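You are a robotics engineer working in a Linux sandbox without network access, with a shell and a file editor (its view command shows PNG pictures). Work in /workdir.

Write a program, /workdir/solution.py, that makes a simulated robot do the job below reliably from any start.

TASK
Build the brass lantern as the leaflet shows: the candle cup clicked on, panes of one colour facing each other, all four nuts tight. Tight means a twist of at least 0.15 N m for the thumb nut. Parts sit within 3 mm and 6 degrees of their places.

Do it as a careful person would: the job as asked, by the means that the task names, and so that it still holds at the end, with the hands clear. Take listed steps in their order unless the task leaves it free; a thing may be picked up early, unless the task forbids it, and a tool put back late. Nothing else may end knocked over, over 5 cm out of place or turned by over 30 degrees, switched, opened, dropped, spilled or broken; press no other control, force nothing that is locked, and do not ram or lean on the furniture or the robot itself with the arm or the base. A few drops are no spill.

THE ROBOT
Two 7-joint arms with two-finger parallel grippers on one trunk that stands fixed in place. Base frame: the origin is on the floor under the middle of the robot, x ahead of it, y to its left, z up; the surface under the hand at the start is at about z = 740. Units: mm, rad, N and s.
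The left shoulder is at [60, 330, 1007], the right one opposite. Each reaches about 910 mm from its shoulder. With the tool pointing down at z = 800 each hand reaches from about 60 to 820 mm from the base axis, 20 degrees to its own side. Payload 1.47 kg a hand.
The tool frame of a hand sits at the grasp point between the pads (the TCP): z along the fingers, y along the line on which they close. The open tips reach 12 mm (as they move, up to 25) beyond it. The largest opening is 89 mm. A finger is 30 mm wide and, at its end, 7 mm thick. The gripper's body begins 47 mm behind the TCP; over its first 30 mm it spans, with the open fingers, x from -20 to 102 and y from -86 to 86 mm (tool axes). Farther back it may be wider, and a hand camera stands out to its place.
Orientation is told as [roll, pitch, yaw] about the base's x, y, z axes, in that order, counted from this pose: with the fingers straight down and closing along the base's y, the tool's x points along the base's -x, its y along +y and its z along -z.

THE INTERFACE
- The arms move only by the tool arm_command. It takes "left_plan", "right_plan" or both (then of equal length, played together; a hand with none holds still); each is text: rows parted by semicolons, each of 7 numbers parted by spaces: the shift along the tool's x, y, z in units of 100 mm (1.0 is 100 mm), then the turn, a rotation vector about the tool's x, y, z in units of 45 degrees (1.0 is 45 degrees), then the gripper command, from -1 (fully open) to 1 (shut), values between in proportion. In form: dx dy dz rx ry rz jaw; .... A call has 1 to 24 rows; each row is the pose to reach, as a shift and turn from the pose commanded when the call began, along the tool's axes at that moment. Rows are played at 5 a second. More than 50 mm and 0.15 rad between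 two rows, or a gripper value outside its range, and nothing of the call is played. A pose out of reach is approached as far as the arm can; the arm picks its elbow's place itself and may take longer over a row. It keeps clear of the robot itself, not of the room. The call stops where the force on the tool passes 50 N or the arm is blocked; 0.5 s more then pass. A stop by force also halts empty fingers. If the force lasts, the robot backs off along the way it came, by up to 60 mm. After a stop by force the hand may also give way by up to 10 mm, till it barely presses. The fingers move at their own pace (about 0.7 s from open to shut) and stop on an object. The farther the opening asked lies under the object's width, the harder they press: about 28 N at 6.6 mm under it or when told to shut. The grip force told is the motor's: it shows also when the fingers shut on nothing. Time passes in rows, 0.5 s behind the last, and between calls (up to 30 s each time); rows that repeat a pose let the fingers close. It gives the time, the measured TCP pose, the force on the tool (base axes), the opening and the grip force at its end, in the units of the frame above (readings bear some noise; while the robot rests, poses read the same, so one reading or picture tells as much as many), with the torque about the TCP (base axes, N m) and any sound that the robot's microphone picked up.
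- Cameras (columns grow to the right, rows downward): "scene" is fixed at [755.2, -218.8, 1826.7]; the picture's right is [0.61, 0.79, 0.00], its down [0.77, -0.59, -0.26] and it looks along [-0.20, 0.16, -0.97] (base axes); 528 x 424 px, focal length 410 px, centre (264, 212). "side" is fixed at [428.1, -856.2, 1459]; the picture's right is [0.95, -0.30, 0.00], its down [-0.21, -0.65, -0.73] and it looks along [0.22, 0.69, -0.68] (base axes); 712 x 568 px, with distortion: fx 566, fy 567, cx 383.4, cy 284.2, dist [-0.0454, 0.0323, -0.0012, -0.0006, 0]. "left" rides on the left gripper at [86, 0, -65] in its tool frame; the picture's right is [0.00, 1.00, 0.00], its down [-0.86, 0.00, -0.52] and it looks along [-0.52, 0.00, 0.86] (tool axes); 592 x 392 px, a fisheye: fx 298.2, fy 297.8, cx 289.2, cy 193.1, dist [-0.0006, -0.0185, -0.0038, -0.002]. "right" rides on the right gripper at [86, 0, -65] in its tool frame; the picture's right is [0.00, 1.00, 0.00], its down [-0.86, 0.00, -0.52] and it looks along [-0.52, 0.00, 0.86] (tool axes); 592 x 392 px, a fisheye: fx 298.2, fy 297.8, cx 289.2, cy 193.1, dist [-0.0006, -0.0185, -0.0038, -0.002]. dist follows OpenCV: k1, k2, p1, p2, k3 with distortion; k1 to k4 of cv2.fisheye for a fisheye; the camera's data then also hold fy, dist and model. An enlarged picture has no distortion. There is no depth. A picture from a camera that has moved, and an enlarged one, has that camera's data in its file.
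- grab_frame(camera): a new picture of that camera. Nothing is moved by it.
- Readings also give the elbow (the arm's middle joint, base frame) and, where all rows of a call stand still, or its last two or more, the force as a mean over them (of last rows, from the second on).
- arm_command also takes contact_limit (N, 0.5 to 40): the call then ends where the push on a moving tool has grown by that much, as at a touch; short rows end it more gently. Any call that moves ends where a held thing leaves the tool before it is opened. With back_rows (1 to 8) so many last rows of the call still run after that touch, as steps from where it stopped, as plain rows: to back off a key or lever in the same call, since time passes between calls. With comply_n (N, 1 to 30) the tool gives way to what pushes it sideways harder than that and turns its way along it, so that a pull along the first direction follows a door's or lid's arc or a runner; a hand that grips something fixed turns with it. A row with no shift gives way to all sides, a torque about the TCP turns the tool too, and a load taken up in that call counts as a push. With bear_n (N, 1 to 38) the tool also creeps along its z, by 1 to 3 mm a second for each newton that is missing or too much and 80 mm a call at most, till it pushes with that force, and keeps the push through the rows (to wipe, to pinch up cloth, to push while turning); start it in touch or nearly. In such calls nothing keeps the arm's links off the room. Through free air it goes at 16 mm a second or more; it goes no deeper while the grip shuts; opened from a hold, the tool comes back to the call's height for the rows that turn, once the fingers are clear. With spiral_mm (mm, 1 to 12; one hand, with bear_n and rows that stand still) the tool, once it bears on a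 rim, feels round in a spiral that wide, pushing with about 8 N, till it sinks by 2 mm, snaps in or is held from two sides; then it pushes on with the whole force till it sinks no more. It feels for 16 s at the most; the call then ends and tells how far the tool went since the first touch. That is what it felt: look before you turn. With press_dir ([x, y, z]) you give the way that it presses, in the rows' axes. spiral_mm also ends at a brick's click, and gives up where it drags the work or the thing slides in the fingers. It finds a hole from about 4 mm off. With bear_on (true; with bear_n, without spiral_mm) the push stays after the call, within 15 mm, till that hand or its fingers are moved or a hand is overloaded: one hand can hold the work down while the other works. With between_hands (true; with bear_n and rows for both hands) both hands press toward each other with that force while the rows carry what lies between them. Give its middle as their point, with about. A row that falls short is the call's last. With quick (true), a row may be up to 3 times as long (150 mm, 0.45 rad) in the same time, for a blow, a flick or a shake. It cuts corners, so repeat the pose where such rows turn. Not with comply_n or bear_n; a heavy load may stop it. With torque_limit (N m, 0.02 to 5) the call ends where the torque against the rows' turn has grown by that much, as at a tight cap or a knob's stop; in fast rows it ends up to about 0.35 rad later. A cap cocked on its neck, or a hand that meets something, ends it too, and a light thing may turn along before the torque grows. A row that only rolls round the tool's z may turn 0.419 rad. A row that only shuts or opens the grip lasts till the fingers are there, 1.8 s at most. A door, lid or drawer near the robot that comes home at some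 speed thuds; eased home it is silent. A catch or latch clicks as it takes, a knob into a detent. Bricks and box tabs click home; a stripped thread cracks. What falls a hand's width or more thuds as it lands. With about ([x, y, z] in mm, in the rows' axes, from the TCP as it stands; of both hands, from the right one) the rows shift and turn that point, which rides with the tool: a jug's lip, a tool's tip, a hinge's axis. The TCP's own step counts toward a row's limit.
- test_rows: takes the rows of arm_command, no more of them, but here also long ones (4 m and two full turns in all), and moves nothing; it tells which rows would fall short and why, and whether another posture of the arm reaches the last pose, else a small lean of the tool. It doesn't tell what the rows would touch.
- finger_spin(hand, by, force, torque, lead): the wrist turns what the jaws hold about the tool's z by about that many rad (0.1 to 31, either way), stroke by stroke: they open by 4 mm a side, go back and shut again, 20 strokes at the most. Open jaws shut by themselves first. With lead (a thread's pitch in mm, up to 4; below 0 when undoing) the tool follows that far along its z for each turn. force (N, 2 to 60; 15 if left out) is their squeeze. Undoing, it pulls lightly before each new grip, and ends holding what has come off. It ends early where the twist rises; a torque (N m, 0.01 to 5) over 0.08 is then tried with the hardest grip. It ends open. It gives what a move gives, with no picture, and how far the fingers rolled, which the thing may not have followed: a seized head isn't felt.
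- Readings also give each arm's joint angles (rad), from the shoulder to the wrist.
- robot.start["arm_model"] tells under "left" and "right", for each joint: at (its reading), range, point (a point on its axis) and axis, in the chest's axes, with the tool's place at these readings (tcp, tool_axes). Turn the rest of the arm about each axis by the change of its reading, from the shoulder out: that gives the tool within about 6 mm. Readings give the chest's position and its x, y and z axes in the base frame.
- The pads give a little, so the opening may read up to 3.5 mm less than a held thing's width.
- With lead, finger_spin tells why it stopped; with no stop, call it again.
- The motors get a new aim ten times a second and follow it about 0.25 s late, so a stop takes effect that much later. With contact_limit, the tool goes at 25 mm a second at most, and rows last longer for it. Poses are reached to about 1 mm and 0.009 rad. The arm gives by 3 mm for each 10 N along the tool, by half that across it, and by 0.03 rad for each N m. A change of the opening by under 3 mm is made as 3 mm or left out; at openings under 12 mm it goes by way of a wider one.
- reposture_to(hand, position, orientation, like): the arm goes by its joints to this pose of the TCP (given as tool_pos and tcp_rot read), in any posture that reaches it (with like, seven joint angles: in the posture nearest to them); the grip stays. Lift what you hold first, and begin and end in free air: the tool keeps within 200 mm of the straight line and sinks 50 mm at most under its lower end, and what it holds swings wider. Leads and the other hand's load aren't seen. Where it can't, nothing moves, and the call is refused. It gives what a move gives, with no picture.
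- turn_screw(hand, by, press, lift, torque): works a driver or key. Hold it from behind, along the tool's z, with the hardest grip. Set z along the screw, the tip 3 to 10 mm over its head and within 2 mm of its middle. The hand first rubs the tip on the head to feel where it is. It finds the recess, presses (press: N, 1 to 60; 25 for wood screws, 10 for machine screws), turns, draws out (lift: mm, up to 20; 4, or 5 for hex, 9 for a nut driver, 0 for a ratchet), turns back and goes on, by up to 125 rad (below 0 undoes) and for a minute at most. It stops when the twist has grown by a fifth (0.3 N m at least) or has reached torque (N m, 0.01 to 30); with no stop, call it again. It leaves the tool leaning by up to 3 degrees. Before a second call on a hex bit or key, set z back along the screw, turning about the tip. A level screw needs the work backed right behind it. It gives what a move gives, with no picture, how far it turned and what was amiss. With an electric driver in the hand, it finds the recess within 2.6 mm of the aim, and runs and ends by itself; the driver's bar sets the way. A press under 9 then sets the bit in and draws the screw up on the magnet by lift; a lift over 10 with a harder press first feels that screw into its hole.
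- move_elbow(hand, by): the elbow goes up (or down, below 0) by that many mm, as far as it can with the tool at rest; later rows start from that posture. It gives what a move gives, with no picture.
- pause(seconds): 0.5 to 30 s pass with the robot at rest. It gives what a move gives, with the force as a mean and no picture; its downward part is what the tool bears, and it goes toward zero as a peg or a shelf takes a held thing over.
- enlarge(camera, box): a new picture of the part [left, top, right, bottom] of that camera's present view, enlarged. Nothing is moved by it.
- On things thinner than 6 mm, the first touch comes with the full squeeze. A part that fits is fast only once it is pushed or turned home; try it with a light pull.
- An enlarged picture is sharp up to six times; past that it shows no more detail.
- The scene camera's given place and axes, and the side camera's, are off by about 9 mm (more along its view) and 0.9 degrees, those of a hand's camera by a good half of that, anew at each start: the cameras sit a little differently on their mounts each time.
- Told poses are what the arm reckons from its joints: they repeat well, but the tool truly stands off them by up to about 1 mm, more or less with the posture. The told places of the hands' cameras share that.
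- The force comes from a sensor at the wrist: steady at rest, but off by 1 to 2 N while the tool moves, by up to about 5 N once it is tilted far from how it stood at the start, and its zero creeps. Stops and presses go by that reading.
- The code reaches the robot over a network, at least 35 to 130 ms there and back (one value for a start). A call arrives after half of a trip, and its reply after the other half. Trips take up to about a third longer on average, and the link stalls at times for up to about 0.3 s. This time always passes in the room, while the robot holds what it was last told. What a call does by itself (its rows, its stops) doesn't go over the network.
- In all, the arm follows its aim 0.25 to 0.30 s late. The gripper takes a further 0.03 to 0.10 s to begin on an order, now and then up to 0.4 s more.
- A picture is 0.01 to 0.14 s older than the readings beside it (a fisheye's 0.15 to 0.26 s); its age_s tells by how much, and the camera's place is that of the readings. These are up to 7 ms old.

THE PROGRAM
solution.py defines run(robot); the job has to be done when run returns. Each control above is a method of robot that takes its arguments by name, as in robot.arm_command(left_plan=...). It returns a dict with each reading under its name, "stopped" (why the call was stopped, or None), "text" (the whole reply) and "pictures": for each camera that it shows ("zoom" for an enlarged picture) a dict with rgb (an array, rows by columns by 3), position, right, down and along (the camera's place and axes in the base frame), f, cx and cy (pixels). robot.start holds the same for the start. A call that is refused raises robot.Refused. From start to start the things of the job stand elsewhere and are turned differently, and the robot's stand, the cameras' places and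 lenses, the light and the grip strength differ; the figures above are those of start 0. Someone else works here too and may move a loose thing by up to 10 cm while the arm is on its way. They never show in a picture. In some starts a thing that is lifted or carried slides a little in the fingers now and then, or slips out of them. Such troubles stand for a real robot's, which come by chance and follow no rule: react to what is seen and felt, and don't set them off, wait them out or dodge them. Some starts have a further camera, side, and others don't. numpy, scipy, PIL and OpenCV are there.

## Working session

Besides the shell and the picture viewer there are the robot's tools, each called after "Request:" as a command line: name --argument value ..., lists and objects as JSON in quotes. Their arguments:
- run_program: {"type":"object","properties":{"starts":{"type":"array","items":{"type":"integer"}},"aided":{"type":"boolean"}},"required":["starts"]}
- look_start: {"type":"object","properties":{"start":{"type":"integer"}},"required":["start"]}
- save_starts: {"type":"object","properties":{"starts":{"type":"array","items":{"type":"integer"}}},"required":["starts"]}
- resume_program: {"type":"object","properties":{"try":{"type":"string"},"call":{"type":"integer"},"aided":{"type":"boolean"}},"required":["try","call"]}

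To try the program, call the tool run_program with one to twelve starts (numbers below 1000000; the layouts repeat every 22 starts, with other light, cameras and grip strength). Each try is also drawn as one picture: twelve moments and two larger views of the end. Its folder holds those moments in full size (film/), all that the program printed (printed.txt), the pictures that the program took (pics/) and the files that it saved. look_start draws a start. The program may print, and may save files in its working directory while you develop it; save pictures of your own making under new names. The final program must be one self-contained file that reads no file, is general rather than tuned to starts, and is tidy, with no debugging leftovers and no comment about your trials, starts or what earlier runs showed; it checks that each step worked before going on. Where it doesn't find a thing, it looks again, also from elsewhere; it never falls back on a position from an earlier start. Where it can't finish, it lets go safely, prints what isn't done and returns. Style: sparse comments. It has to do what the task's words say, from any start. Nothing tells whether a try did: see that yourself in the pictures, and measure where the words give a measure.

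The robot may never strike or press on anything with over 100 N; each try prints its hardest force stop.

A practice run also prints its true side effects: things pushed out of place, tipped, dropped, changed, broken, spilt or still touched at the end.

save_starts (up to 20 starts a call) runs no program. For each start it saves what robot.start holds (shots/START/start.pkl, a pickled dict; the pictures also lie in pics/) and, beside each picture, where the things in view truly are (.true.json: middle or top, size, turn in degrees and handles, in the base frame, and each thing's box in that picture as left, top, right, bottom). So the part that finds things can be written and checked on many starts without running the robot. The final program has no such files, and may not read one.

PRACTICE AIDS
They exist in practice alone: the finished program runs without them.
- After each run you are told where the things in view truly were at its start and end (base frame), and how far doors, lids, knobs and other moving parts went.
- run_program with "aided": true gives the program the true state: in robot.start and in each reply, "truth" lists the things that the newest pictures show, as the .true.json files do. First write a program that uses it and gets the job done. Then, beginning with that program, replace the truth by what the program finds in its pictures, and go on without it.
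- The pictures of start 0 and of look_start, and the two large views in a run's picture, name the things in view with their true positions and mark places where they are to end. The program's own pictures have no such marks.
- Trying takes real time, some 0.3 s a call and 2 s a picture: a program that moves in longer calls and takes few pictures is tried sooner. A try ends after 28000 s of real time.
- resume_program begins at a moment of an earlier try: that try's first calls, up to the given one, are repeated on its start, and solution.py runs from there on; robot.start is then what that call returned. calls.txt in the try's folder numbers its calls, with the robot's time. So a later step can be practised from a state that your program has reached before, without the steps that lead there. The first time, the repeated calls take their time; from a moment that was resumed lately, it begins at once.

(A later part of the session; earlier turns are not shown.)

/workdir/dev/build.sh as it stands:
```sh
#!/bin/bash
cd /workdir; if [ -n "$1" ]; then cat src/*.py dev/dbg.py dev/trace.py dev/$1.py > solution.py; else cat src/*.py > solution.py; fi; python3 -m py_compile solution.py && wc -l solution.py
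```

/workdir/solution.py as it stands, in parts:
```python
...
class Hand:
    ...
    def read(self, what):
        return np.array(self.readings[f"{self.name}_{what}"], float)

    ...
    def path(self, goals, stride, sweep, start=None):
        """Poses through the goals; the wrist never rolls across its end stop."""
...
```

```bash
cd /workdir; sed -n 1,500p src/h_job.py
```

```text
# ---------------------------------------------------------------- the job

# The height over the table of each part's underside where it meets the lantern, and where it ends.
HEIGHTS = {
    "cup": (33, FLOOR_Z), "candle": (51, 36), "post": (ROD_TOP_Z, FLOOR_Z), "panel": (POST_TOP_Z, FLOOR_Z),
    "pane": (POST_TOP_Z, FLOOR_Z + 36), "roof": (ROD_TOP_Z, POST_TOP_Z), "nut": (ROD_TOP_Z, ROOF_TOP_Z),
}
OVER_RODS = ROD_TOP_Z + 14
SIDES = [turn(Z, k * np.pi / 2) @ shift(y=50) for k in range(4)]
Step = namedtuple("Step", "kind colour place")
STEPS = ([Step("cup", "brass", np.eye(4)), Step("candle", "white", np.eye(4))]
         + [Step("post", "dark", shift(*rod)) for rod in RODS]
         + [Step("panel", "brass", side) for side in SIDES]
         + [Step("pane", colour, side) for colour, side in zip(("blue", "orange") * 2, SIDES)]
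         + [Step("roof", "brass", np.eye(4))]
         + [Step("nut", "brass", shift(*rod)) for rod in RODS])
# Outward from the shoulder and across that; the arm creeps outward as it sinks and presses.
NUDGES = [(-0.4, 0), (-1.4, 0), (0.8, 0), (-0.4, 1.3), (-0.4, -1.3), (-2.2, 0)]
PITCH = 1.0
# A nut is tight at 0.15 N m. Twice that is asked for, and less only if the pads slip before they get there.
TWISTS = (0.3,) * 4 + (0.22,) * 3
# With a safe grip on a panel the hand would meet the candle. So it slides this far alone, or its pane pushes it home.
PANEL_GAP = 8


def seats_of(step):
    return alike(step.kind, shift(z=HEIGHTS[step.kind][1]) @ step.place)


def fills(part, step):
    return part.kind == step.kind and part.seat is not None and norm((part.seat - step.place)[:2, 3]) < 1


class Builder:
    def __init__(self, robot):
        self.robot, self.readings = robot, dict(robot.start)
        self.hands = [Hand(robot, name, self.readings) for name in ("left", "right")]
        self.parts, self.refuted, self.pushed = [], [], []
        self.tries = self.misses = self.searches = 0
        self.outline = self.places = self.margins = self.site = None

    def loose(self, kind, colour=None):
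        return [part for part in self.parts
                if part.kind == kind and part.seat is None and colour in (None, part.colour)]

    @property
    def foot(self):
        return self.loose("foot")[0]

    @property
    def built(self):
        return [part for part in self.parts if part.seat is not None]

    @property
    def undone(self):
        return [step for step in STEPS if not any(part.home and fills(part, step) for part in self.built)]

    @property
    def due(self):
        """The steps of the leaflet's first unfinished stage; their order is free."""
        undone = self.undone
        return [step for step in undone if step.kind == undone[0].kind]

    @property
    def slots(self):
        return [rack.pose @ shift(x, y, BOARD - TABLE) @ turn(Z, np.pi / 2) for rack in self.loose("rack") for x, y in HOLDERS]

    @property
    def carrier(self):
        return next((hand for hand in self.hands if hand.load), None)

    def other(self, hand):
        return self.hands[hand is self.hands[0]]

    def besides(self, *parts):
        return [part for part in self.parts if part not in parts]

    # ------------------------------------------------------------ moving about

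    def room(self, hand, T):
        others = self.besides(hand.load)
        gap = clearance(hand.load.shape, T @ hand.in_hand, others) if hand.load else np.inf
        openings = {round(hand.opening)} if hand.load else {0, round(hand.width), round(hand.opening)}
        return min(gap, forearm_room(hand, T, others) + 10, *(clearance(gripper_shape(opening), T, others) for opening in openings))

    def lifted(self, hand, T, level):
        """The pose raised till nothing of the hand or its load is under the level."""
        points = [apply(T, gripper_shape(round(opening)).corners) for opening in (hand.opening, hand.width)]
        if hand.load:
            points.append(apply(T @ hand.in_hand, hand.load.shape.corners))
        return hand.within_reach(shift(z=max(level - np.vstack(points)[:, 2].min(), 0)) @ T)

    def on_own_side(self, hand, T):
        beyond = (self.foot.pose[1, 3] - apply(T, [(0, 0, 0), (0, 0, -247)])[:, 1]) * hand.side
        return beyond.max() < 90

    def park(self, hand):
        if hand.role != "parked":
            self.travel(hand, tool_pose((350, 440 * hand.side, 1020), 0.5 * hand.side), "parked")

    def travel(self, hand, goal, role="working"):
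        """Only one hand works over the table at a time."""
        other = self.other(hand)
        if role == "working" and not (other.role == "watching" and self.on_own_side(hand, goal)):
            self.park(other)
        hand.role = role
        if hand.wound(role == "working"):
            high = self.lifted(hand, hand.aim, 1000)
            if high[2, 3] > hand.aim[2, 3] + 10:
                stopped = hand.move(high)
                self.check(hand, stopped != SHORT and stopped)
            self.check(hand, hand.unwind())
        self.check(hand, hand.move(*self.route(hand, goal), still=2))

    def route(self, hand, goal):
        """Poses that lead to the goal clear of all that is known. A load is carried no higher than it need be."""
        poses, heights = [hand.aim, *hand.path([goal], 35, 0.11)], []
        for T in poses:
            if hand.load and T is not poses[0] and T is not poses[-1]:
                T = shift(z=min(hand.aim[2, 3], goal[2, 3]) - T[2, 3]) @ T
            for level in range(800 if self.parts else 920, 1000, 20):
                high = self.lifted(hand, T, level)
                if self.room(hand, high) > 13:
                    break
            heights.append(high[2, 3])
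        heights = np.minimum(np.maximum.accumulate(heights), np.maximum.accumulate(heights[::-1])[::-1])
        poses = [hand.within_reach(shift(z=height - T[2, 3]) @ T) for T, height in zip(poses, maximum_filter1d(heights, 3))]
        return [T for T in poses if min(norm(T - hand.aim), norm(T - goal)) > 0.05] + [goal]

    def check(self, hand, stopped=None):
        part = hand.load
        if part:
            if stopped:
                hand.grip(0)
            part.pose = hand.pose @ hand.in_hand
            if hand.opening < 0.3 * hand.grasp.width:
                hand.load = None
                raise Mishap(f"the {part.kind} slipped out of the fingers", part)
        if stopped:
            near = min(self.besides(part, *self.built), key=lambda other: other.distance(hand.pose[None, :3, 3]), default=None)
            raise Mishap(f"the {hand.name} hand was stopped: {stopped}", None if stopped == SHORT else near)

    def feel(self, hand, goal, slow=(0,), force=4):
        """A straight move that ends at a touch; it goes slowly round the given distances from its end.

        Tells how far short of the goal the touch was."""
        way = goal[:3, 3] - hand.aim[:3, 3]
        left, poses = norm(way), []
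        while left > 0 or not poses:
            ahead = min([left - mark - 5 for mark in slow if left > mark - 4] + [40])
            left = max(left - max(ahead, 2.5), 0)
            poses.append(frame(goal[:3, 3] - unit(way) * left, goal[:3, :3]))
        hand.play(poses[:24], contact_limit=force)
        self.check(hand)
        return (goal[:3, 3] - hand.pose[:3, 3]) @ unit(way)

    def sink(self, hand, level, slow, force):
        return self.feel(hand, shift(z=level - hand.aim[2, 3]) @ hand.aim, slow, force)

    def withdraw(self, hand):
        """Straight up, till the hand and its load are clear of the lantern and of what else is near."""
        near = [part.corners[:, 2].max() for part in self.besides(hand.load)
                if norm((part.middle - hand.aim[:3, 3])[:2]) < part.shape.radius + 20]
        goal = self.lifted(hand, hand.aim, max(near + [BOARD + 20]) + 14)
        if hand.load and goal[2, 3] > hand.aim[2, 3] + 20:
            self.weigh(hand, 12)
        if norm(goal - hand.aim) > 1:
            self.check(hand, hand.move(goal, stride=20 if hand.load else 30, still=2))

    # ------------------------------------------------------------ looking

    def look_from(self, hand, T, detail=None):
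        for _ in range(10):
            T = hand.within_reach(T)
            if not self.parts or self.room(hand, T) > 25:
                break
            T = shift(z=20) @ T
        self.travel(hand, T)
        return hand.picture(detail, 15)

    def tour(self, hand, turned=0):
        return [self.look_from(hand, viewpoint(at, swing + turned, raised)) for at, swing, raised in VIEWPOINTS[hand.name]]

    def look_round(self, point, swings=(-100, -35, 35, 100), detail=None):
        hand = self.carrier or min(self.hands, key=lambda hand: norm(point - hand.shoulder) - 80 * (hand.role == "working"))
        hand.width = hand.width if hand.load else WIDEST
        bearing = hand.bearing(frame(point)) / DEG
        return [self.look_from(hand, viewpoint(point, bearing + swing, 20 - abs(swing) / 7, 270), detail) for swing in swings]

    def lacking(self, kind, colour):
        return STOCK[kind, colour] - sum((part.kind, part.colour) == (kind, colour) for part in self.parts)

    def missing(self):
        return [Part(*sort) for sort in STOCK if self.lacking(*sort)]

    def take_stock(self):
        views = []
        for hand in self.hands:
            own = self.tour(hand)
            hand.mount = calibrate(own, hand.lens)
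            for view in own:
                view.pose = view.told @ hand.mount
            hand.table = table_colour(own)
            for view in own:
                view.table = hand.table
            views += own
        survey = Survey(views, WORK_AREA)
        self.outline = survey.table_outline()
        self.register(survey)
        self.places, self.margins = survey.table_top(self.outline, self.parts)
        self.search(views)

    def register(self, survey, after_mishap=False):
        """Forgets the loose parts that the survey doesn't show in their places, and finds the missing ones."""
        for part in self.besides(self.carrier and self.carrier.load, *self.built):
            views = survey.showing(part.middle, 420)
            if len(views) < 2:
                continue
            if part.kind == "foot":
                self.find_lantern(survey)
            elif not self.refit(part, views, (2.5, 1.5, 1), 0.3) or part.tint(views, self.parts) < 0.12:
                self.parts.remove(part)
        doubtful, close = [], self.past_lantern(survey) if after_mishap else []
        self.look_into_seats(close)
        for sample in self.missing():
            count = self.lacking(sample.kind, sample.colour)
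            found = survey.find(sample, count + (sample.kind in LOOKALIKES), self.parts, self.outline)
            if after_mishap and sample.kind in HEIGHTS:
                former = [part for part in self.refuted[-1:] if part.kind == sample.kind]
                found += survey.tumbled(sample, found[:3] + former, self.parts, self.outline)
                found += self.on_lantern(sample, close)
            elif sample.kind not in LOOKALIKES:
                self.admit([part for part in found if part.score > 0.55])
            doubtful += [part for part in found if part.tint(survey.showing(part.middle), self.parts) > 0.25]
        for _ in range(12):
            doubtful = sorted(filter(self.wanted, doubtful), key=lambda part: -part.score)
            if doubtful:
                rivals = [part for part in doubtful if norm(part.middle - doubtful[0].middle) < doubtful[0].shape.radius]
                doubtful = [part for part in doubtful if part not in rivals]
                self.admit(self.inspect(rivals))

    def inspect(self, rivals):
        """The sightings of one place that enlarged pictures bear out."""
        views = self.look_round(rivals[0].middle, (-70, 0, 70), np.vstack([part.corners for part in rivals]))
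        kinds, place = {part.kind for part in rivals}, rivals[0].middle
        small = [sample for sample in self.missing() if sample.kind in LOOKALIKES and kinds & {*LOOKALIKES}]
        rivals += [sample.at(frame(place - sample.shape.middle)) for sample in small if sample.kind not in kinds]
        if max([self.rate(part, views) for part in rivals]) < 0.5:
            askew = [any_way_up(sample, place, views, self.parts) for sample in small]
            rivals += [part for part in askew if self.rate(part, views) > 0.45]
        return [part for part in rivals if part.score > 0.35]

    def rate(self, part, views):
        """Scores a sighting by its edges and its colour; one that has led to a mishap counts for less."""
        self.refit(part, views, (2.5, 1.5, 1, 0.6), 0)
        part.score *= np.interp(part.tint(views, self.parts), (0.1, 0.6), (0, 1))
        part.score -= 0.04 * (part.propped + min(self.mishaps_at(part), 2))
        if part.kind in LOOKALIKES:
            part.score += 0.12 - 0.45 * part.spill(views, self.parts)
        return part.score

    def mishaps_at(self, part):
        return sum(norm(old.middle - part.middle) < 6 for old in self.refuted)

    def past_lantern(self, survey):
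        """The views of the lantern, without its own edges."""
        lantern, views = self.lantern, survey.showing(self.foot.middle)
        return [view.ignoring(lantern.shape, lantern.pose) for view in views if len(views) > 2]

    def look_into_seats(self, views):
        """A missing part may have fallen into a place of its own."""
        for step in self.due if views else ():
            part, seat = Part(step.kind, step.colour), seats_of(step)[0]
            if self.lacking(step.kind, step.colour) and not any(fills(other, step) for other in self.built):
                fit = self.seat_fit(part, seat, views)
                if fit.score > 0.2 and part.at(fit.pose).tint(views, self.parts) > 0.4:
                    self.parts.append(part)
                    self.seat(part, seat, fit.pose)

    def on_lantern(self, sample, views):
        """Parts that lie on the foot or the roof, where their colour hardly gives them away."""
        if sample.kind in ("post", "pane") or not views:
            return []
        base = self.foot.pose @ shift(z=ROOF_TOP_Z if sample.kind == "nut" else FLOOR_Z)
        fits = [sample.at(base @ shift(*0.6 * rod) @ pose).fit(views, self.parts, (11, 11, 0.5, 1, 1, 4)).search(3)
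                for rod in RODS for pose in rests(sample) if sample.kind != "roof"]
        fits = [sample.at(fit.pose).fit(views, self.parts, (2, 2, 2, 5, 5, 4)).search(2, 600).search(1.2, 400).refine()
                for fit in sorted(fits, key=lambda fit: -fit.score)[:10]]
        found = [sample.at(fit.pose) for fit in fits]
        for part, fit in zip(found, fits):
            part.score, part.propped = fit.score + 0.15, True
        return [part for part in found if part.score > 0.4]

    def wanted(self, part):
        return self.lacking(part.kind, part.colour) and not any(overlap(part, old) for old in self.parts)

    def admit(self, found):
        for part in filter(self.wanted, sorted(found, key=lambda part: -part.score)):
            slot = self.slot_of(part)
            if slot is not None:
                part.pose, part.propped = slot, False
            self.parts.append(part)
            if part.propped:
                self.note_seat(part)

    def note_seat(self, part):
        """Tells a part that stands in a seat from a loose one."""
        entry, height = HEIGHTS[part.kind]
        for step, pose in product(self.due, part.twins):
            seat = min(seats_of(step), key=lambda seat: norm(rotvec(inv(self.foot.pose @ seat) @ pose)))
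            offset = inv(self.foot.pose @ seat) @ pose
            if (step[:2] == (part.kind, part.colour) and norm(offset[:2, 3]) < 3 and norm(rotvec(offset)) < 0.2
                    and offset[2, 3] < entry - height - 3):
                self.seat(part, seat, pose)

    def seat(self, part, seat, pose):
        rise = (pose - self.foot.pose @ seat)[2, 3]
        part.seat, part.rise = seat, rise * (rise > 2.5 + PANEL_GAP * (part.kind == "panel"))
        part.pose = self.foot.pose @ shift(z=part.rise) @ seat

    def seat_fit(self, part, seat, views):
        """The best fit of the part in the seat, at any height."""
        entry, height = HEIGHTS[part.kind]
        fits = [part.at(self.foot.pose @ shift(z=rise) @ seat).fit(views, self.besides(part), (0.5, 0.5, 1.5, 0.3, 0.3, 1))
                for rise in np.arange(0, entry - height - 2, 4)]
        if fits[0].search(1, 200).refine().score > 0.45 and part.kind != "nut":
            return fits[0]
        return max([fits[0]] + [fit.search(1, 200).refine() for fit in fits[1:]], key=lambda fit: fit.score)

    def seen_in(self, part, seat, views):
        """Whether the views show the part in the seat; notes how far down it is."""
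        fit = self.seat_fit(part, seat, views)
        if fit.score > 0.25:
            self.seat(part, seat, fit.pose)
        return fit.score > 0.25

    def slot_of(self, part):
        """The pose in which a sheet that is in a slot of the rack would stand straight."""
        for slot, pose in product(self.slots, part.twins) if part.kind in SHEETS else ():
            offset = inv(slot) @ pose
            if norm(offset[:3, 3] * [1, 1.6, 1]) < 9 and abs(offset[0, 0]) > 0.98 and offset[2, 2] > 0.97:
                return slot @ turn(Z, np.pi * (offset[0, 0] < 0))
        return None

    def search(self, views):
        """Looks over the whole table again, from other places, while parts are missing."""
        for turned in RANDOM.uniform(15, 40, 2) * (1, -1):
            if self.missing() and not self.carrier and self.searches < 7:
                views = views[-11:] + [view for hand in self.hands for view in self.tour(hand, turned)]
                if self.searches and any(sample.kind in LOOKALIKES for sample in self.missing()):
                    self.parts = self.besides(*(part for kind in LOOKALIKES for part in self.loose(kind)))
                self.register(Survey(views, WORK_AREA), bool(self.loose("foot")))
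                self.searches = self.searches + 1 if self.missing() else 0
        if self.missing():
            self.refuted = []

    def refit(self, part, views, reaches, least):
        """Corrects a loose part's pose, if the views show it near there."""
        slot, others = self.slot_of(part), self.besides(part)
        if slot is not None:
            seen = part.at(slot).fit(views, others, (1, 0.4, 0.4, 4, 0.3, 0.3), slot @ shift(z=7))
            seen.search(reaches[0]).refine(reaches[1:])
        elif part.propped:
            seen = part.fit(views, others, (2, 2, 1.5, 2, 2, 2)).search(reaches[0]).refine(reaches[1:])
            seen.score -= 0.03 * max(sunk(part.at(seen.pose), others) - 2.5, 0)
        else:
            rolled = [part.at(frame(part.middle) @ pose) for pose in rests(part)] if part.kind in LOOKALIKES else []
            seen = likeliest([part.at(part.pose), *rolled], views, others, reaches)
        part.score, part.pose = seen.score, seen.pose if seen.score > least else part.pose
        return seen.score > least

    def sight_rack(self, view, slot):
        """Measures the rack's place near a slot; tells by how much it was off."""
        rack = self.loose("rack")[0]
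        fit = rack.fit([view], self.parts, (2, 2, 0.3, 0.05, 0.05, 0.5), frame(slot[:3, 3])).search(1.5).refine()
        if fit.score < 0.25:
            raise Mishap("the rack is not where it was", rack)
        change, rack.pose = fit.pose @ inv(rack.pose), fit.pose
        return change

    def sight(self, hand, part):
        """Brings a part's pose up to date from a close picture."""
        if part.seat is not None:
            return self.sight_lantern(hand.picture(self.foot.corners))
        slot = self.slot_of(part)
        view = hand.picture(part.corners, 22 if slot is None else 45)
        if slot is not None:
            part.pose = self.sight_rack(view, slot) @ slot
        if not self.refit(part, [view], (2, 1.3, 0.8, 0.5), 0.4 if slot is None else 0.25):
            raise Mishap(f"the {part.kind} is not where it was", part)
        if part.kind == "candle" and self.wick_sign(view, part.flipped) > self.wick_sign(view, part.pose):
            part.pose = part.flipped

    def wick_sign(self, view, pose):
        """Over 0 if the view shows a wick on a candle in that pose, under 0 if it shows that there is none."""
        fit = Part("wick", "white", pose).fit([view], self.parts, (0.5, 0.5, 0.5, 0, 0, 0)).search(0.6, 400)
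        return sum(e.agreement(0.1).sum() - 0.08 * len(e.index) for e, _ in fit.edges(100))

    def sight_thread(self, hand, seat):
        """The roof has play on the rods, so a nut is aimed by its own rod."""
        rod = Part("thread", "brass", self.foot.pose @ shift(*seat[:2, 3]))
        fit = rod.fit([hand.picture(rod.corners, 25)], self.parts, (1.2, 1.2, 0.3, 0, 0, 0)).search(1).refine()
        if fit.score > 0.25:
            self.foot.pose = fit.pose @ shift(*-seat[:2, 3])

    @property
    def lantern(self):
        shape = merged([(self.foot.shape, np.eye(4))] + [(part.shape, shift(z=part.rise) @ part.seat) for part in self.built])
        return Part("lantern", "brass", upright(self.foot.pose, 100), shape)

    def lantern_in(self, views):
        """The foot's pose as the views show it, with all that is on it."""
        fit = self.lantern.fit(views, self.besides(self.foot, *self.built), (2.5, 2.5, 1.2, 0.3, 0.3, 1.5))
        if fit.search(2).refine().score < 0.3:
            raise Mishap("the lantern is not where it was", self.foot)
        return fit.pose

    def sight_lantern(self, *views):
        self.foot.pose = self.lantern_in(views)
        for part in self.built:
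            part.pose = self.foot.pose @ shift(z=part.rise) @ part.seat

    def find_lantern(self, survey):
        try:
            self.sight_lantern(*survey.showing(self.foot.middle))
        except Mishap:
            for found in survey.find(self.lantern, 1, self.besides(self.foot, *self.built), self.outline):
                turned = heading(found.pose[:3, 0]) - heading(self.foot.pose[:3, 0])
                self.foot.pose = found.pose @ turn(Z, wrap(turned, np.pi / 2) - turned)
                self.sight_lantern(*survey.showing(self.foot.middle))

    def tied(self, view):
        """The view, shifted so that it shows the lantern where another view did."""
        view.pose = self.foot.pose @ inv(self.lantern_in([view])) @ view.pose
        return view

    def sight_load(self, views, hand):
        """Measures how the part lies in the fingers."""
        part, tool = hand.load, views[0].tool
        part.pose = tool @ hand.in_hand
        near, far = (part.fit(views, self.built, spread, tool @ shift(z=12)).search(spread[0]).search(1.5).refine()
                     for spread in ((1.5, 0.15, 3, 0.3, 1.5, 0.4), (5, 0.2, 8, 0.5, 6, 0.6)))
        fit = far if far.score > near.score + 0.05 else near
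        if fit.score < 0.2:
            raise Mishap(f"the {part.kind} is not seen in the fingers")
        part.pose, hand.grasp = fit.pose, hand.grasp._replace(pose=inv(fit.pose) @ tool)

    def second_view(self, hand, points):
        """The other hand's view of the lantern, from across the first hand's line of sight."""
        other = self.other(hand)
        poses = lookouts(other, self.foot.pose)
        along = abs(unit(((poses @ LENS)[:, :3, 3] - self.foot.middle) * [1, 1, 0]) @ hand.aim[:3, 0])
        away = norm(poses[:, :3, 3] - other.aim[:3, 3], axis=1)
        spines = [apply(T, np.outer(np.arange(0, 301, 50), -Z)) for T in (hand.aim, *poses)]
        apart = np.array([cdist(spines[0], spine).min() for spine in spines[1:]])
        best = (other.strain(poses) + 2 * np.maximum(along - 0.75, 0) + np.minimum(away, 30) / 200
                + np.maximum(240 - apart, 0) / 40).argmin()
        if away[best] > 20:
            self.travel(other, poses[best], "watching")
        view = other.picture(points)
        view.fingers.append((gripper_shape(round(hand.opening)), hand.pose))
        return view

    # ------------------------------------------------------------ picking and placing

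    def easiest(self, part, targets, rises, by=None, obstacles=None, **wishes):
        """The (hand, grasp, target) that takes the part to one of the targets most easily, or None."""
        ways, first, by = [], part.pose, by or self.hands
        for hand, part.pose in [(hand, first) for hand in self.hands if hand.load is part] or product(by, part.twins):
            way = hand in by and plan(hand, part, targets, rises, obstacles or self.parts, tries=self.tries, **wishes)
            if way:
                ways.append((way[0] + 0.1 * (hand.role != "working"), part.pose, (hand, *way[1:])))
        _, part.pose, way = min(ways, key=lambda way: way[0], default=(0, first, None))
        return way

    def take(self, part, choose):
        """Grips the part by the grasp that choose gives; tells the hand and the part's target."""
        for lenience in (1, 2, 3):
            way = choose()
            if not way:
                raise NoWay(f"no grasp suits the {part.kind}", part)
            hand, grasp, target = way
            if hand.load:
                return hand, target
            hand.width = grasp.opening
            self.travel(hand, part.gripped @ grasp.pose @ shift(z=-HOVER))
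            self.sight(hand, part)
            goal = part.gripped @ grasp.pose
            change = inv(hand.aim) @ goal @ shift(z=-HOVER)
            near = norm(change[:3, 3]) < 12 * lenience and norm(rotvec(change)) < 0.17 * lenience
            if near and np.isfinite(hand.strain(goal)) and approach_room(grasp.opening, goal, self.parts) > 1.5:
                break
        else:
            raise Mishap(f"the {part.kind}'s pose is unclear", part)
        self.close_in(hand, part, grasp)
        return hand, target

    def close_in(self, hand, part, grasp):
        goal, hand.tare = part.gripped @ grasp.pose, hand.read("force")[2]
        self.check(hand, hand.move(goal @ shift(z=-40)))
```

```bash
cd /workdir; sed -n 501,990p src/h_job.py
```

```text
        if self.feel(hand, goal, (0, 20)) > 4:
            hand.move(goal @ shift(z=-HOVER))
            raise Mishap(f"the fingers met something beside the {part.kind}", part)
        if part.kind in SHEETS and grasp.width > 5:
            grasp = self.reach_round_edges(hand, part, grasp)
        if not max(0.55 * grasp.width, grasp.width - 3.5) < hand.grip(0) < grasp.width + 1.8:
            hand.grip(grasp.opening)
            hand.move(goal @ shift(z=-HOVER))
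            raise Mishap(f"the fingers missed the {part.kind}", part)
        hand.load, part.seat, part.propped = part, None, False
        hand.grasp = Grasp(grasp.pose, hand.opening, released(grasp.width, grasp.opening))

    def reach_round_edges(self, hand, part, grasp):
        """Feels for what a flat sheet lies on, so that the fingertips just skim it as they shut."""
        inward = part.pose[:3, 1] * np.sign(part.pose[:3, 1] @ hand.aim[:3, 2])
        deepest = frame(7 * inward) @ hand.aim
        for _ in range(2):
            growth = shift(z=tip_depth(grasp.width) - tip_depth(hand.width))
            short = self.feel(hand, deepest @ growth, (0, 8), 3)
            hand.move(frame(-0.2 * inward) @ hand.pose @ inv(growth))
            if short < 5:
                break
            hand.grip(grasp.width + 4)
        return grasp._replace(pose=inv(part.pose) @ hand.pose)

    def weigh(self, hand, rise, most=8.5):
        """Raises the load; if it is too heavy, it has caught on something and is put back."""
        part, start = hand.load, hand.aim
        self.check(hand, hand.move(shift(z=rise) @ start, stride=min(rise / 2, 15)))
        if hand.tare - hand.read("force")[2] > most:
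            self.feel(hand, start, (0, 10), 15)
            self.let_go(hand)
            raise Mishap(f"the {part.kind} is caught on something", part)

    def lift(self, hand):
        if hand.load.corners[:, 2].min() < BOARD + LIFT - 10:
            self.weigh(hand, LIFT, 6.5 if hand.load.kind == "roof" else 4)

    def let_go(self, hand):
        self.check(hand)
        hand.load = None
        hand.grip(hand.grasp.opening)
        self.withdraw(hand)

    def free_room(self, part, heights):
        """How far each place on the table is from the other parts that stand higher than it."""
        points = np.vstack([apply(other.pose, other.shape.hull) for other in self.besides(part)])
        room = np.zeros(len(heights))
        for height in np.unique(heights):
            tree = cKDTree(points[points[:, 2] > height + 5, :2])
            room[heights == height] = tree.query(self.places[heights == height, :2])[0]
        return room

    def discomfort(self, part, hands):
        """How badly each place on the table suits the part, and whether it is flat, free and in reach."""
        heights = ground(self.places, self.parts)
        size = part.shape.radius + 10
        flat = np.all([ground(self.places + step, self.parts) == heights for step in polygon(size, 0, 8)], 0)
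        track = np.linspace(self.foot.pose[:2, 3], self.site, 8)
        room = np.minimum(self.free_room(part, heights), cKDTree(track).query(self.places[:, :2])[0] - 95)
        far = np.min([norm((self.places - hand.shoulder)[:, :2], axis=1) for hand in hands], 0)
        cost = (2 * np.maximum(abs(far - 590) - 50, 0) + norm(self.places - part.middle, axis=1) / 4
                + 3 * np.maximum(size + 50 - room, 0) + 5 * np.maximum(size + 35 - self.margins, 0))
        return cost, flat & (room > min(size, 50)) & (self.margins > min(size, 50)) & (far < 690)

    def spots(self, part, hands):
        """A few places from which one of the hands can take the part."""
        cost, usable = self.discomfort(part, hands)
        found = []
        while len(found) < 5 and usable.any():
            place = self.places[usable][cost[usable].argmin()]
            found.append(np.r_[place[:2], ground([place], self.parts)])
            usable &= norm(self.places - place, axis=1) > 40
        return found

    def ready(self, part, pose, hands):
        """Whether a hand could reach in over the end of the lying part, as it must to stand it up."""
        axis = pose[:3, 0 if part.kind in SHEETS else 2]
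        place = apply(pose, part.shape.middle if part.kind in SHEETS else HOLDS[part.kind][0].place[:3, 3])
        lean, opening = (20, 88) if part.kind in SHEETS else (50, 40)
        picks = [tool_pose(place + 25 * Z, heading(axis) + flip, lean * DEG * np.cross(Z, axis)) for flip in (0, np.pi)]
        return any(min(hand.strain(T) for hand in hands) < 1.5 and clearance(gripper_shape(opening), T, self.besides(part)) > 8
                   for T in picks)

    def havens(self, part, hands):
        """Groups of poses, with their costs, in which the part can be left for one of the hands; the best first.

        A sheet that lies flat comes to a hand by way of the other one."""
        if part.kind in SHEETS:
            others = [other for other in self.besides(part) if other.kind not in TRAYS]
            yield [(pose, min(norm(slot[:3, 3] - hand.shoulder) for hand in hands) / 200) for slot in self.slots
                   if clearance(SHAPES["pane"], shift(z=14) @ slot, others) > 6 for pose in alike(part.kind, slot)]
            hands = [self.other(hand) for hand in hands]
        spots = list(enumerate(self.spots(part, hands)))
        if part.kind not in SHEETS:
            yield [(frame(spot) @ resting(part, 0, yaw), 0.1 * rank) for rank, spot in spots for yaw in range(0, 360, 15)]
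        lying = [(frame(spot) @ resting(part, 90, yaw), 0.1 * rank) for rank, spot in spots for yaw in range(0, 360, 20)]
        lying = [(pose, cost + 2 * (not self.ready(part, pose, hands))) for pose, cost in lying]
        for drop in (0, 6, 12):
            yield [(shift(z=drop) @ pose @ turn(Z, roll), cost) for pose, cost in lying for roll in (0, np.pi)]

    def way_aside(self, part, hands, **wishes):
        groups = (zip(*group) for group in self.havens(part, hands) if group)
        return next(filter(None, (self.easiest(part, targets, (28,), extra=costs, **wishes) for targets, costs in groups)), None)

    def set_aside(self, part, hands):
        """Leaves the part where one of the hands can take it anew."""
        hand, target = self.take(part, lambda: self.way_aside(part, hands))
        self.lift(hand)
        self.travel(hand, shift(z=28) @ target @ hand.grasp.pose)
        view = hand.picture(np.vstack([part.corners, part.at(target).corners]), 20)
        if hand.grasp.width > 5:
            with suppress(Mishap):
                self.sight_load([view], hand)
        slotted = self.slot_of(part.at(target)) is not None
        if slotted:
            target = frame(self.nudge(hand)) @ self.sight_rack(view, target) @ target
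        self.check(hand, hand.move(shift(z=20) @ target @ hand.grasp.pose))
        if self.sink(hand, hand.aim[2, 3] - 24, (4, 18), 4 + 3 * slotted) > 11 and self.misses % 4 < 3:
            self.misses += 1
            raise Mishap(f"the {part.kind} met something on its way down")
        self.let_go(hand)
        self.misses = 0

    def way_out(self, part, bold=False):
        """The (hand, first pose, step) of a push that takes the part to where it can be gripped, or else far."""
        costs, tree = self.discomfort(part, self.hands)[0], cKDTree(self.places[:, :2])
        options, least = {}, np.clip(self.margins[tree.query(part.middle[:2])[1]] - 4, 22, 45) if bold else 45
        for hand, first, step, strain in pushes(self.hands, part, self.parts, bold):
            start, place = tree.query([first[:2, 3], (part.middle + step)[:2]])[1]
            repeats = sum(norm(old - first[:3, 3]) < 15 for old in self.pushed)
            cost = strain + costs[place] / 100 + 1.5 * repeats + 0.2 * self.tries * RANDOM.random()
            option = cost, hand, shift(z=1.8 * (self.margins[start] < 15)) @ first, step
            if self.margins[place] > least and option[0] < options.get(tuple(step), [np.inf])[0]:
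                options[tuple(step)] = option
        if not options and bold:
            raise Mishap(f"the {part.kind} can't be gripped or pushed", part)
        if not options:
            return self.way_out(part, True)
        options = sorted(options.values(), key=lambda option: option[0])[:30]
        for _, hand, first, step in options:
            moved = part.at(frame(step - 12 * unit(step)) @ part.pose)
            if self.easiest(moved, [moved.pose], (), obstacles=[moved, *self.besides(part)]):
                return hand, first, step
        return min(options, key=lambda option: option[0] - norm(option[3]) / 30)[1:]

    def shove(self, part):
        """Pushes a part that the fingers can't get round."""
        hand, first, step = self.way_out(part)
        self.pushed.append(first[:3, 3])
        hand.width = 0
        self.travel(hand, shift(z=40) @ first)
        if self.feel(hand, first, (0, 15), 3) < 6:
            hand.move(frame(0.6 * Z) @ hand.aim, frame(step + 6 * unit(step) + 0.6 * Z) @ hand.aim, stride=10, contact_limit=3)
        self.withdraw(hand)
        raise Mishap(f"the {part.kind} had to be pushed free", part)

    def nudge(self, hand):
        """A small level shift, another one after each miss."""
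        return rot(Z * hand.bearing(hand.aim))[:, :2] @ NUDGES[self.misses % len(NUDGES)]

    # ------------------------------------------------------------ building

    def secure_nuts(self):
        """Moves the nuts that lie on the brink of the board, from where they could roll off the table."""
        self.put_down()
        for nut in sorted(self.loose("nut"), key=lambda nut: nut.middle[0]):
            under = ground(nut.middle + polygon(14, 0, 8), self.parts)
            if np.ptp(under) > 0 and nut.middle[2] > TABLE + 17 and nut.pose[2, 2] < 0.95:
                with suppress(NoWay):
                    self.set_aside(nut, self.hands)

    def choose_site(self):
        """The place for the foot that both arms reach best."""
        far = np.max([norm((self.places - hand.shoulder)[:, :2], axis=1) for hand in self.hands], 0)
        room = self.free_room(self.foot, self.places[:, 2]) * (ground(self.places, self.parts) == TABLE)
        cost = far + 10 * np.maximum(82 - self.margins, 0) + 12 * np.maximum(110 - room, 0)
        self.site = self.places[cost.argmin(), :2]

    def fetch_foot(self):
        """Slides the foot to its site by a rod."""
        foot = self.foot
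        for _ in range(4):
            way = np.r_[self.site - foot.pose[:2, 3], 0]
            if norm(way) < 15:
                return
            rod = max(RODS, key=lambda rod: foot.pose[:3, :2] @ rod @ way)
            lead = foot.pose[:3, :2] @ rod
            angle = wrap(heading(lead) - heading(way))
            swung = 2 * np.arctan(np.tan(angle / 2) * np.exp(-norm(way) / 200)) - angle
            pull = frame(way + rot(Z * swung) @ lead - lead)
            options = []
            for hand, quarter, pitch in product(self.hands, range(4), (0, 10, 20, 30)):
                grasp = tool_pose((*rod, 124), quarter * np.pi / 2) @ turn(Y, pitch * DEG) @ shift(z=-12)
                T = foot.pose @ grasp
                cost = sum(hand.strain(P) for P in (T, T @ shift(z=-80), pull @ T)) + 0.1 * (hand.role != "working")
                options.append((cost, hand, grasp))
            _, hand, grasp = min(options, key=lambda option: option[0])
            hand.width = 30
            self.travel(hand, foot.pose @ grasp @ shift(z=-75))
            self.sight_lantern(hand.picture(foot.corners))
            self.check(hand, hand.move(foot.pose @ grasp @ shift(z=-55)))
            if self.feel(hand, foot.pose @ grasp, ()) > 4 or not 5 < hand.grip(0) < 9:
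                raise Mishap("the fingers missed the rod", foot)
            stopped = hand.move(shift(z=1) @ pull @ hand.aim, stride=14)
            hand.grip(30)
            pivot = hand.pose @ inv(grasp) @ shift(*rod, 124)
            self.check(hand, hand.move(hand.aim @ shift(z=-75), still=2))
            view = hand.picture()
            guesses = [foot.at(shift(*pivot[:2, 3], TABLE) @ turn(Z, heading(foot.pose[:3, 0]) + extra * DEG) @ shift(*-rod))
                       for extra in range(-50, 51, 4)]
            foot.pose = likeliest(guesses, [view], self.besides(foot), (3, 2, 1)).pose
            self.sight_lantern(view)
            self.check(hand, stopped)

    def height_over(self, part, seat):
        """How far over the seat the part is; infinite if it isn't in line with it."""
        offset = inv(self.foot.pose @ seat) @ part.pose
        return offset[2, 3] if norm(offset[:2, 3]) < 3 and offset[2, 2] > 0.99 else np.inf

    def measure(self, hand):
        """Measures the lantern and the load over it, from two sides."""
        part = hand.load
        points = np.vstack([part.corners, self.foot.corners])
        own, second = hand.picture(points, 12), self.second_view(hand, points)
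        if part.kind == "roof":
            # The roof hides the lantern from its own hand, so it is the roof that ties the views together.
            self.sight_load([own], hand)
            seen = part.fit([second], self.built, (2, 2, 2, 0.3, 0.3, 0.3)).search(2).refine().pose
            second.pose = part.pose @ inv(seen) @ second.pose
            self.sight_lantern(own, second)
        else:
            self.sight_lantern(own)
            self.sight_load([own, self.tied(second)], hand)

    def line_up(self, hand, seat, depth):
        """Brings the load to just over the mouth of its seat."""
        def over(rise):
            return self.foot.pose @ shift(z=rise) @ seat @ hand.grasp.pose

        self.travel(hand, over(OVER_RODS - seat[2, 3]))
        self.measure(hand)
        if seat[2, 3] + depth < POST_TOP_Z:
            self.check(hand, hand.move(over(OVER_RODS - seat[2, 3]), still=0))
            self.check(hand, hand.move(over(depth + 14), contact_limit=4, still=2))
            self.sight_lantern(hand.picture(self.foot.corners[self.foot.corners[:, 2] < TABLE + 40], 12))
        elif hand.load.kind == "nut":
            self.sight_thread(hand, seat)
        self.check(hand, hand.move(frame(self.nudge(hand)) @ over(depth + 7), stride=20))

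    def thread(self, hand, seat, depth):
        """Starts a sheet into its grooves. A corner that catches turns it almost unfelt, so it is looked at."""
        self.sink(hand, hand.aim[2, 3] - 18, (4, 11), 7)
        self.measure(hand)
        corners = apply(inv(self.foot.pose @ seat) @ hand.load.pose, [(-42.5, 0, 0), (42.5, 0, 0)])
        if corners[:, 2].max() > depth - 3 or np.ptp(corners[:, 2]) > 5 or self.height_over(hand.load, seat) > depth:
            self.misses += 1
            raise Mishap(f"the {hand.load.kind} didn't enter its grooves")

    def lower(self, hand, seat, depth):
        """Lowers the load into its seat, whose mouth is depth over it."""
        home, kind = hand.pose[2, 3] - (hand.load.pose - self.foot.pose @ seat)[2, 3], hand.load.kind
        first = {"panel": PANEL_GAP, "nut": 5, "candle": 2}.get(kind, 4)
        for _ in range(4):
            if hand.aim[2, 3] > home + first:
                self.sink(hand, home + first, (depth - first,), 20 if kind == "candle" else 12)
            short = hand.pose[2, 3] - home
            if not first + 3 < short < depth - 4 or kind == "nut":
                break
            hand.move(frame(0.15 * hand.read("force") * [1, 1, 0] + 2 * Z) @ hand.aim, still=0)
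        if short > depth - 4:
            self.misses += 1
            raise Mishap(f"the {kind} didn't go in")
        if kind != "panel" and short < 6:
            self.sink(hand, home - 5, (0, 8), 5)

    def click_on(self, hand):
        for force in (30, 38):
            stopped = hand.play([shift(z=-2 * k) @ hand.aim for k in range(1, 21)], contact_limit=force)
            clicked = "snap" in self.readings["text"]
            if not stopped:
                hand.move(hand.pose, stride=10)
            if clicked or self.feel(hand, shift(z=7) @ hand.aim, (0, 5), 3) > 2:
                return
        raise Mishap("the cup didn't click on")

    def screw_down(self, hand, seat):
        """Tells whether the nut is tight. One that has slid off the hand's axis has to be gripped anew first."""
        if not from_above(hand.grasp.pose[None])[0]:
            return False
        lowest = (self.foot.pose @ seat)[2, 3] + 34
        hand.load, hand.width = None, hand.grasp.opening
        for twist in TWISTS:
            if hand.aim[2, 3] < lowest and hand.opening > hand.grasp.width + 4:
                self.check(hand, hand.move(shift(z=lowest + 2 - hand.aim[2, 3]) @ hand.aim))
            if "twist" in (hand.act("finger_spin", by=16, lead=PITCH, torque=twist)["stopped"] or ""):
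                return True
        return False

    def confirm(self, hand, part, seat):
        """Looks whether the part is in its seat, and how far down."""
        points = np.vstack([part.corners, self.foot.corners])
        views = [] if part.kind == "roof" else [hand.picture(points, 12)]
        if not self.seen_in(part, seat, [self.tied(view) for view in views + [self.second_view(hand, points)]]):
            raise Mishap(f"the {part.kind} is not in its place")

    def candidates(self):
        """The parts that could go in next, the most urgent first."""
        begun = [part for part in self.built if not part.home]
        if self.carrier or begun:
            return [self.carrier.load] if self.carrier else begun
        wanted = {step[:2] for step in self.due}
        if not any(self.loose(*sort) for sort in wanted):
            self.search([])
        return sorted((part for sort in wanted for part in self.loose(*sort)), key=lambda part: (
            not part.propped, self.slot_of(part) is None, min(norm(part.middle - hand.shoulder) for hand in self.hands)))

    def way_in(self, part, seats, **wishes):
        """The (hand, grasp, seat) that takes the part into one of the seats, or None."""
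        gap = PANEL_GAP * (part.kind == "panel")
        base = self.foot.pose @ shift(z=gap)
        way = self.easiest(part, [base @ seat for seat in seats], (OVER_RODS - seats[0][2, 3] - gap,),
                           allowed=from_above if part.kind == "nut" else lambda poses: poses[:, 2, 2] < -0.7, **wishes)
        return way and (way[0], way[1], inv(base) @ way[2])

    def offer(self, giver, tool, seats, room):
        """The giver's load at that tool pose, and the grasp by which the other hand could take it to a seat."""
        sheet, others = giver.load.at(tool @ giver.in_hand), self.besides(giver.load)
        fingers = [Part("hand", None, tool @ shift(x), gripper_shape(round(giver.grasp.width + 8))) for x in (-3, 3)]
        way = self.way_in(sheet, seats, by=[self.other(giver)], obstacles=[sheet, *fingers, *others])
        return way and approach_room(way[1].opening, sheet.pose @ way[1].pose, others) > room and (sheet.pose, way[1])

    def hand_over(self, part, seats, takers):
        """Takes a sheet by an end and passes it to the other hand, which grips it by a long edge."""
        giver, _ = self.take(part, lambda: self.way_aside(part, takers, by=[self.other(hand) for hand in takers], allowed=by_an_end))
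        self.lift(giver)
        taker = self.other(giver)
        for room in (15, 10, 10):
            free = (T for T in meetings(giver, taker, self.foot.pose[:2, 3]) if self.room(giver, T) > 25)
            meeting = next((T for T in islice(free, 0, 150, 6) if self.offer(giver, T, seats, room)), None)
            if meeting is not None:
                self.travel(giver, meeting)
                self.sight_load([giver.picture(part.corners, 20)], giver)
                offer = self.offer(giver, giver.pose, seats, 4)
                if offer:
                    break
        else:
            raise NoWay(f"the hands can't meet over the {part.kind}")
        pose, grasp = offer
        taker.width = grasp.opening
        self.travel(taker, pose @ grasp.pose @ shift(z=-75), "taking")
        self.check(giver)
        part.pose, taker.role = pose, "working"
        self.close_in(taker, part, grasp)
        giver.load = None
        giver.grip(giver.grasp.width + 8)
        self.check(giver, giver.move(giver.aim @ shift(z=-50)))

    def fetch(self, part, seats):
        """Takes the part by a grasp that lets it go into its seat, after a change of grasp if need be."""
        for _ in range(3):
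            try:
                return self.take(part, lambda: self.way_in(part, seats))
            except NoWay:
                if part.seat is not None:
                    raise
            top = self.foot.pose @ tool_pose((*seats[0][:2, 3], OVER_RODS + 2 * part.shape.middle[2] + 10), 0)
            hands = sorted(self.hands, key=lambda hand: -hand.posture(top)[0])
            hands = hands if hands[1].posture(top)[0] > 15 else hands[:1]
            if part.kind in SHEETS:
                with suppress(NoWay):
                    self.hand_over(part, seats, hands)
                    continue
            self.set_aside(part, hands)
        return self.take(part, lambda: self.way_in(part, seats))

    def put_in(self, part, seats):
        """Takes the part into its seat as far as one grasp allows; tells whether it is home."""
        kind, depth = part.kind, HEIGHTS[part.kind][0] - seats[0][2, 3]
        begun = part.seat is not None
        hand, seat = self.fetch(part, [part.seat] if begun else seats)
        if not begun:
            self.lift(hand)
            self.line_up(hand, seat, depth)
            if kind in SHEETS:
                self.thread(hand, seat, depth)
        self.lower(hand, seat, depth)
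        if kind == "cup":
            self.click_on(hand)
        part.seat, part.fast = seat, False
        try:
            part.fast = kind != "nut" or self.screw_down(hand, seat)
            self.let_go(hand)
            self.confirm(hand, part, seat)
        except Mishap as mishap:
            raise Mishap(str(mishap), part) from mishap
        return part.home

    def fit_next(self):
        parts = self.candidates()
        for part in parts:
            if part.kind in SHEETS and abs(part.pose[2, 2]) < 0.8 and self.mishaps_at(part) % 3 == 2 and not self.carrier:
                continue
            step = next(step for step in self.due if step.colour == part.colour and (part.seat is None or fills(part, step)))
            try:
                if not any(self.put_in(part, seats_of(step)) for _ in range(2)):
                    raise Mishap(f"the {part.kind} is not home")
                return
            except NoWay:
                if self.carrier or part.seat is not None:
                    raise
        if parts:
            self.shove(parts[self.tries % len(parts)])
        if self.undone:
            raise Mishap(f"no {self.due[0].kind} is to be found")

    def recover(self, mishap):
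        for hand in sorted(self.hands, key=lambda hand: hand.role == "working"):
            if hand.role == "watching" and self.tries > 2:
                self.park(hand)
            if hand.role == "working":
                if not hand.load and hand.width == 0:
                    hand.grip(hand.grasp.opening if hand.grasp else 30)
                self.withdraw(hand)
        part = mishap.part
        if part:
            views = self.look_round(part.middle)
            if part.kind in HEIGHTS and part in self.besides(self.carrier and self.carrier.load):
                if part.seat is None or not self.seen_in(part, part.seat, views):
                    self.parts.remove(part)
                    self.refuted.append(part)
            self.register(Survey(views, WORK_AREA), True)
            if self.lacking(part.kind, part.colour):
                self.search(views)
        if self.tries % 8 == 7:
            self.put_down()

    def persist(self, step, *arguments):
        """Does the step, and tries again after each mishap."""
        trouble, self.misses = None, 0
        for self.tries in range(20):
            try:
                if trouble:
                    self.recover(trouble)
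                return step(*arguments)
            except Mishap as mishap:
                trouble = mishap
        raise trouble

    def build(self):
        self.take_stock()
        if not self.loose("foot"):
            raise Mishap("the foot is not to be found")
        self.choose_site()
        self.persist(self.secure_nuts)
        self.persist(self.fetch_foot)
        while self.undone:
            self.persist(self.fit_next)

    def put_down(self):
        if self.carrier:
            self.set_aside(self.carrier.load, self.hands)

    def stand_clear(self):
        for hand in sorted(self.hands, key=lambda hand: hand.role != "working"):
            self.park(hand)


def from_above(poses):
    return (poses[:, 2, 2] < -0.998) & (poses[:, 2, 3] > 31) & (abs(poses[:, :2, 3]).max(1) < 2.5)


def by_an_end(poses):
    return abs(poses[:, 0] @ (0, 0, 20, 1)) > 18


def run(robot):
    builder = Builder(robot)
    for stage in (builder.build, lambda: builder.persist(builder.put_down), lambda: builder.persist(builder.stand_clear)):
        try:
            stage()
        except Exception as trouble:
            print(f"Gave up: {trouble}.")
    left = [step.kind for step in builder.undone]
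    print(f"Not fitted: {', '.join(left)}." if left else "The lantern is built.")
```

```bash
cd /workdir; cp -r src src_v032; dev/build.sh e5; cat dev/e5.py; python3 - <<'E'
import importlib.util,sys
sys.path.insert(0,'dev')
import numpy as np
src=open('solution.py').read()
g={}
exec(src,g)
print(g['rot'](g['Z']*0.3)[:, :2] @ g['NUDGES'][1])
E
awk 'length>130' src/*.py | wc -l
```

```text
2526 solution.py
_ps=Builder.persist
def _p2(self,*a):
    try: return _ps(self,*a)
    except Exception: log(_tb.format_exc()); raise
Builder.persist=_p2
[-1.33747108 -0.41372829  0.        ]
4
```

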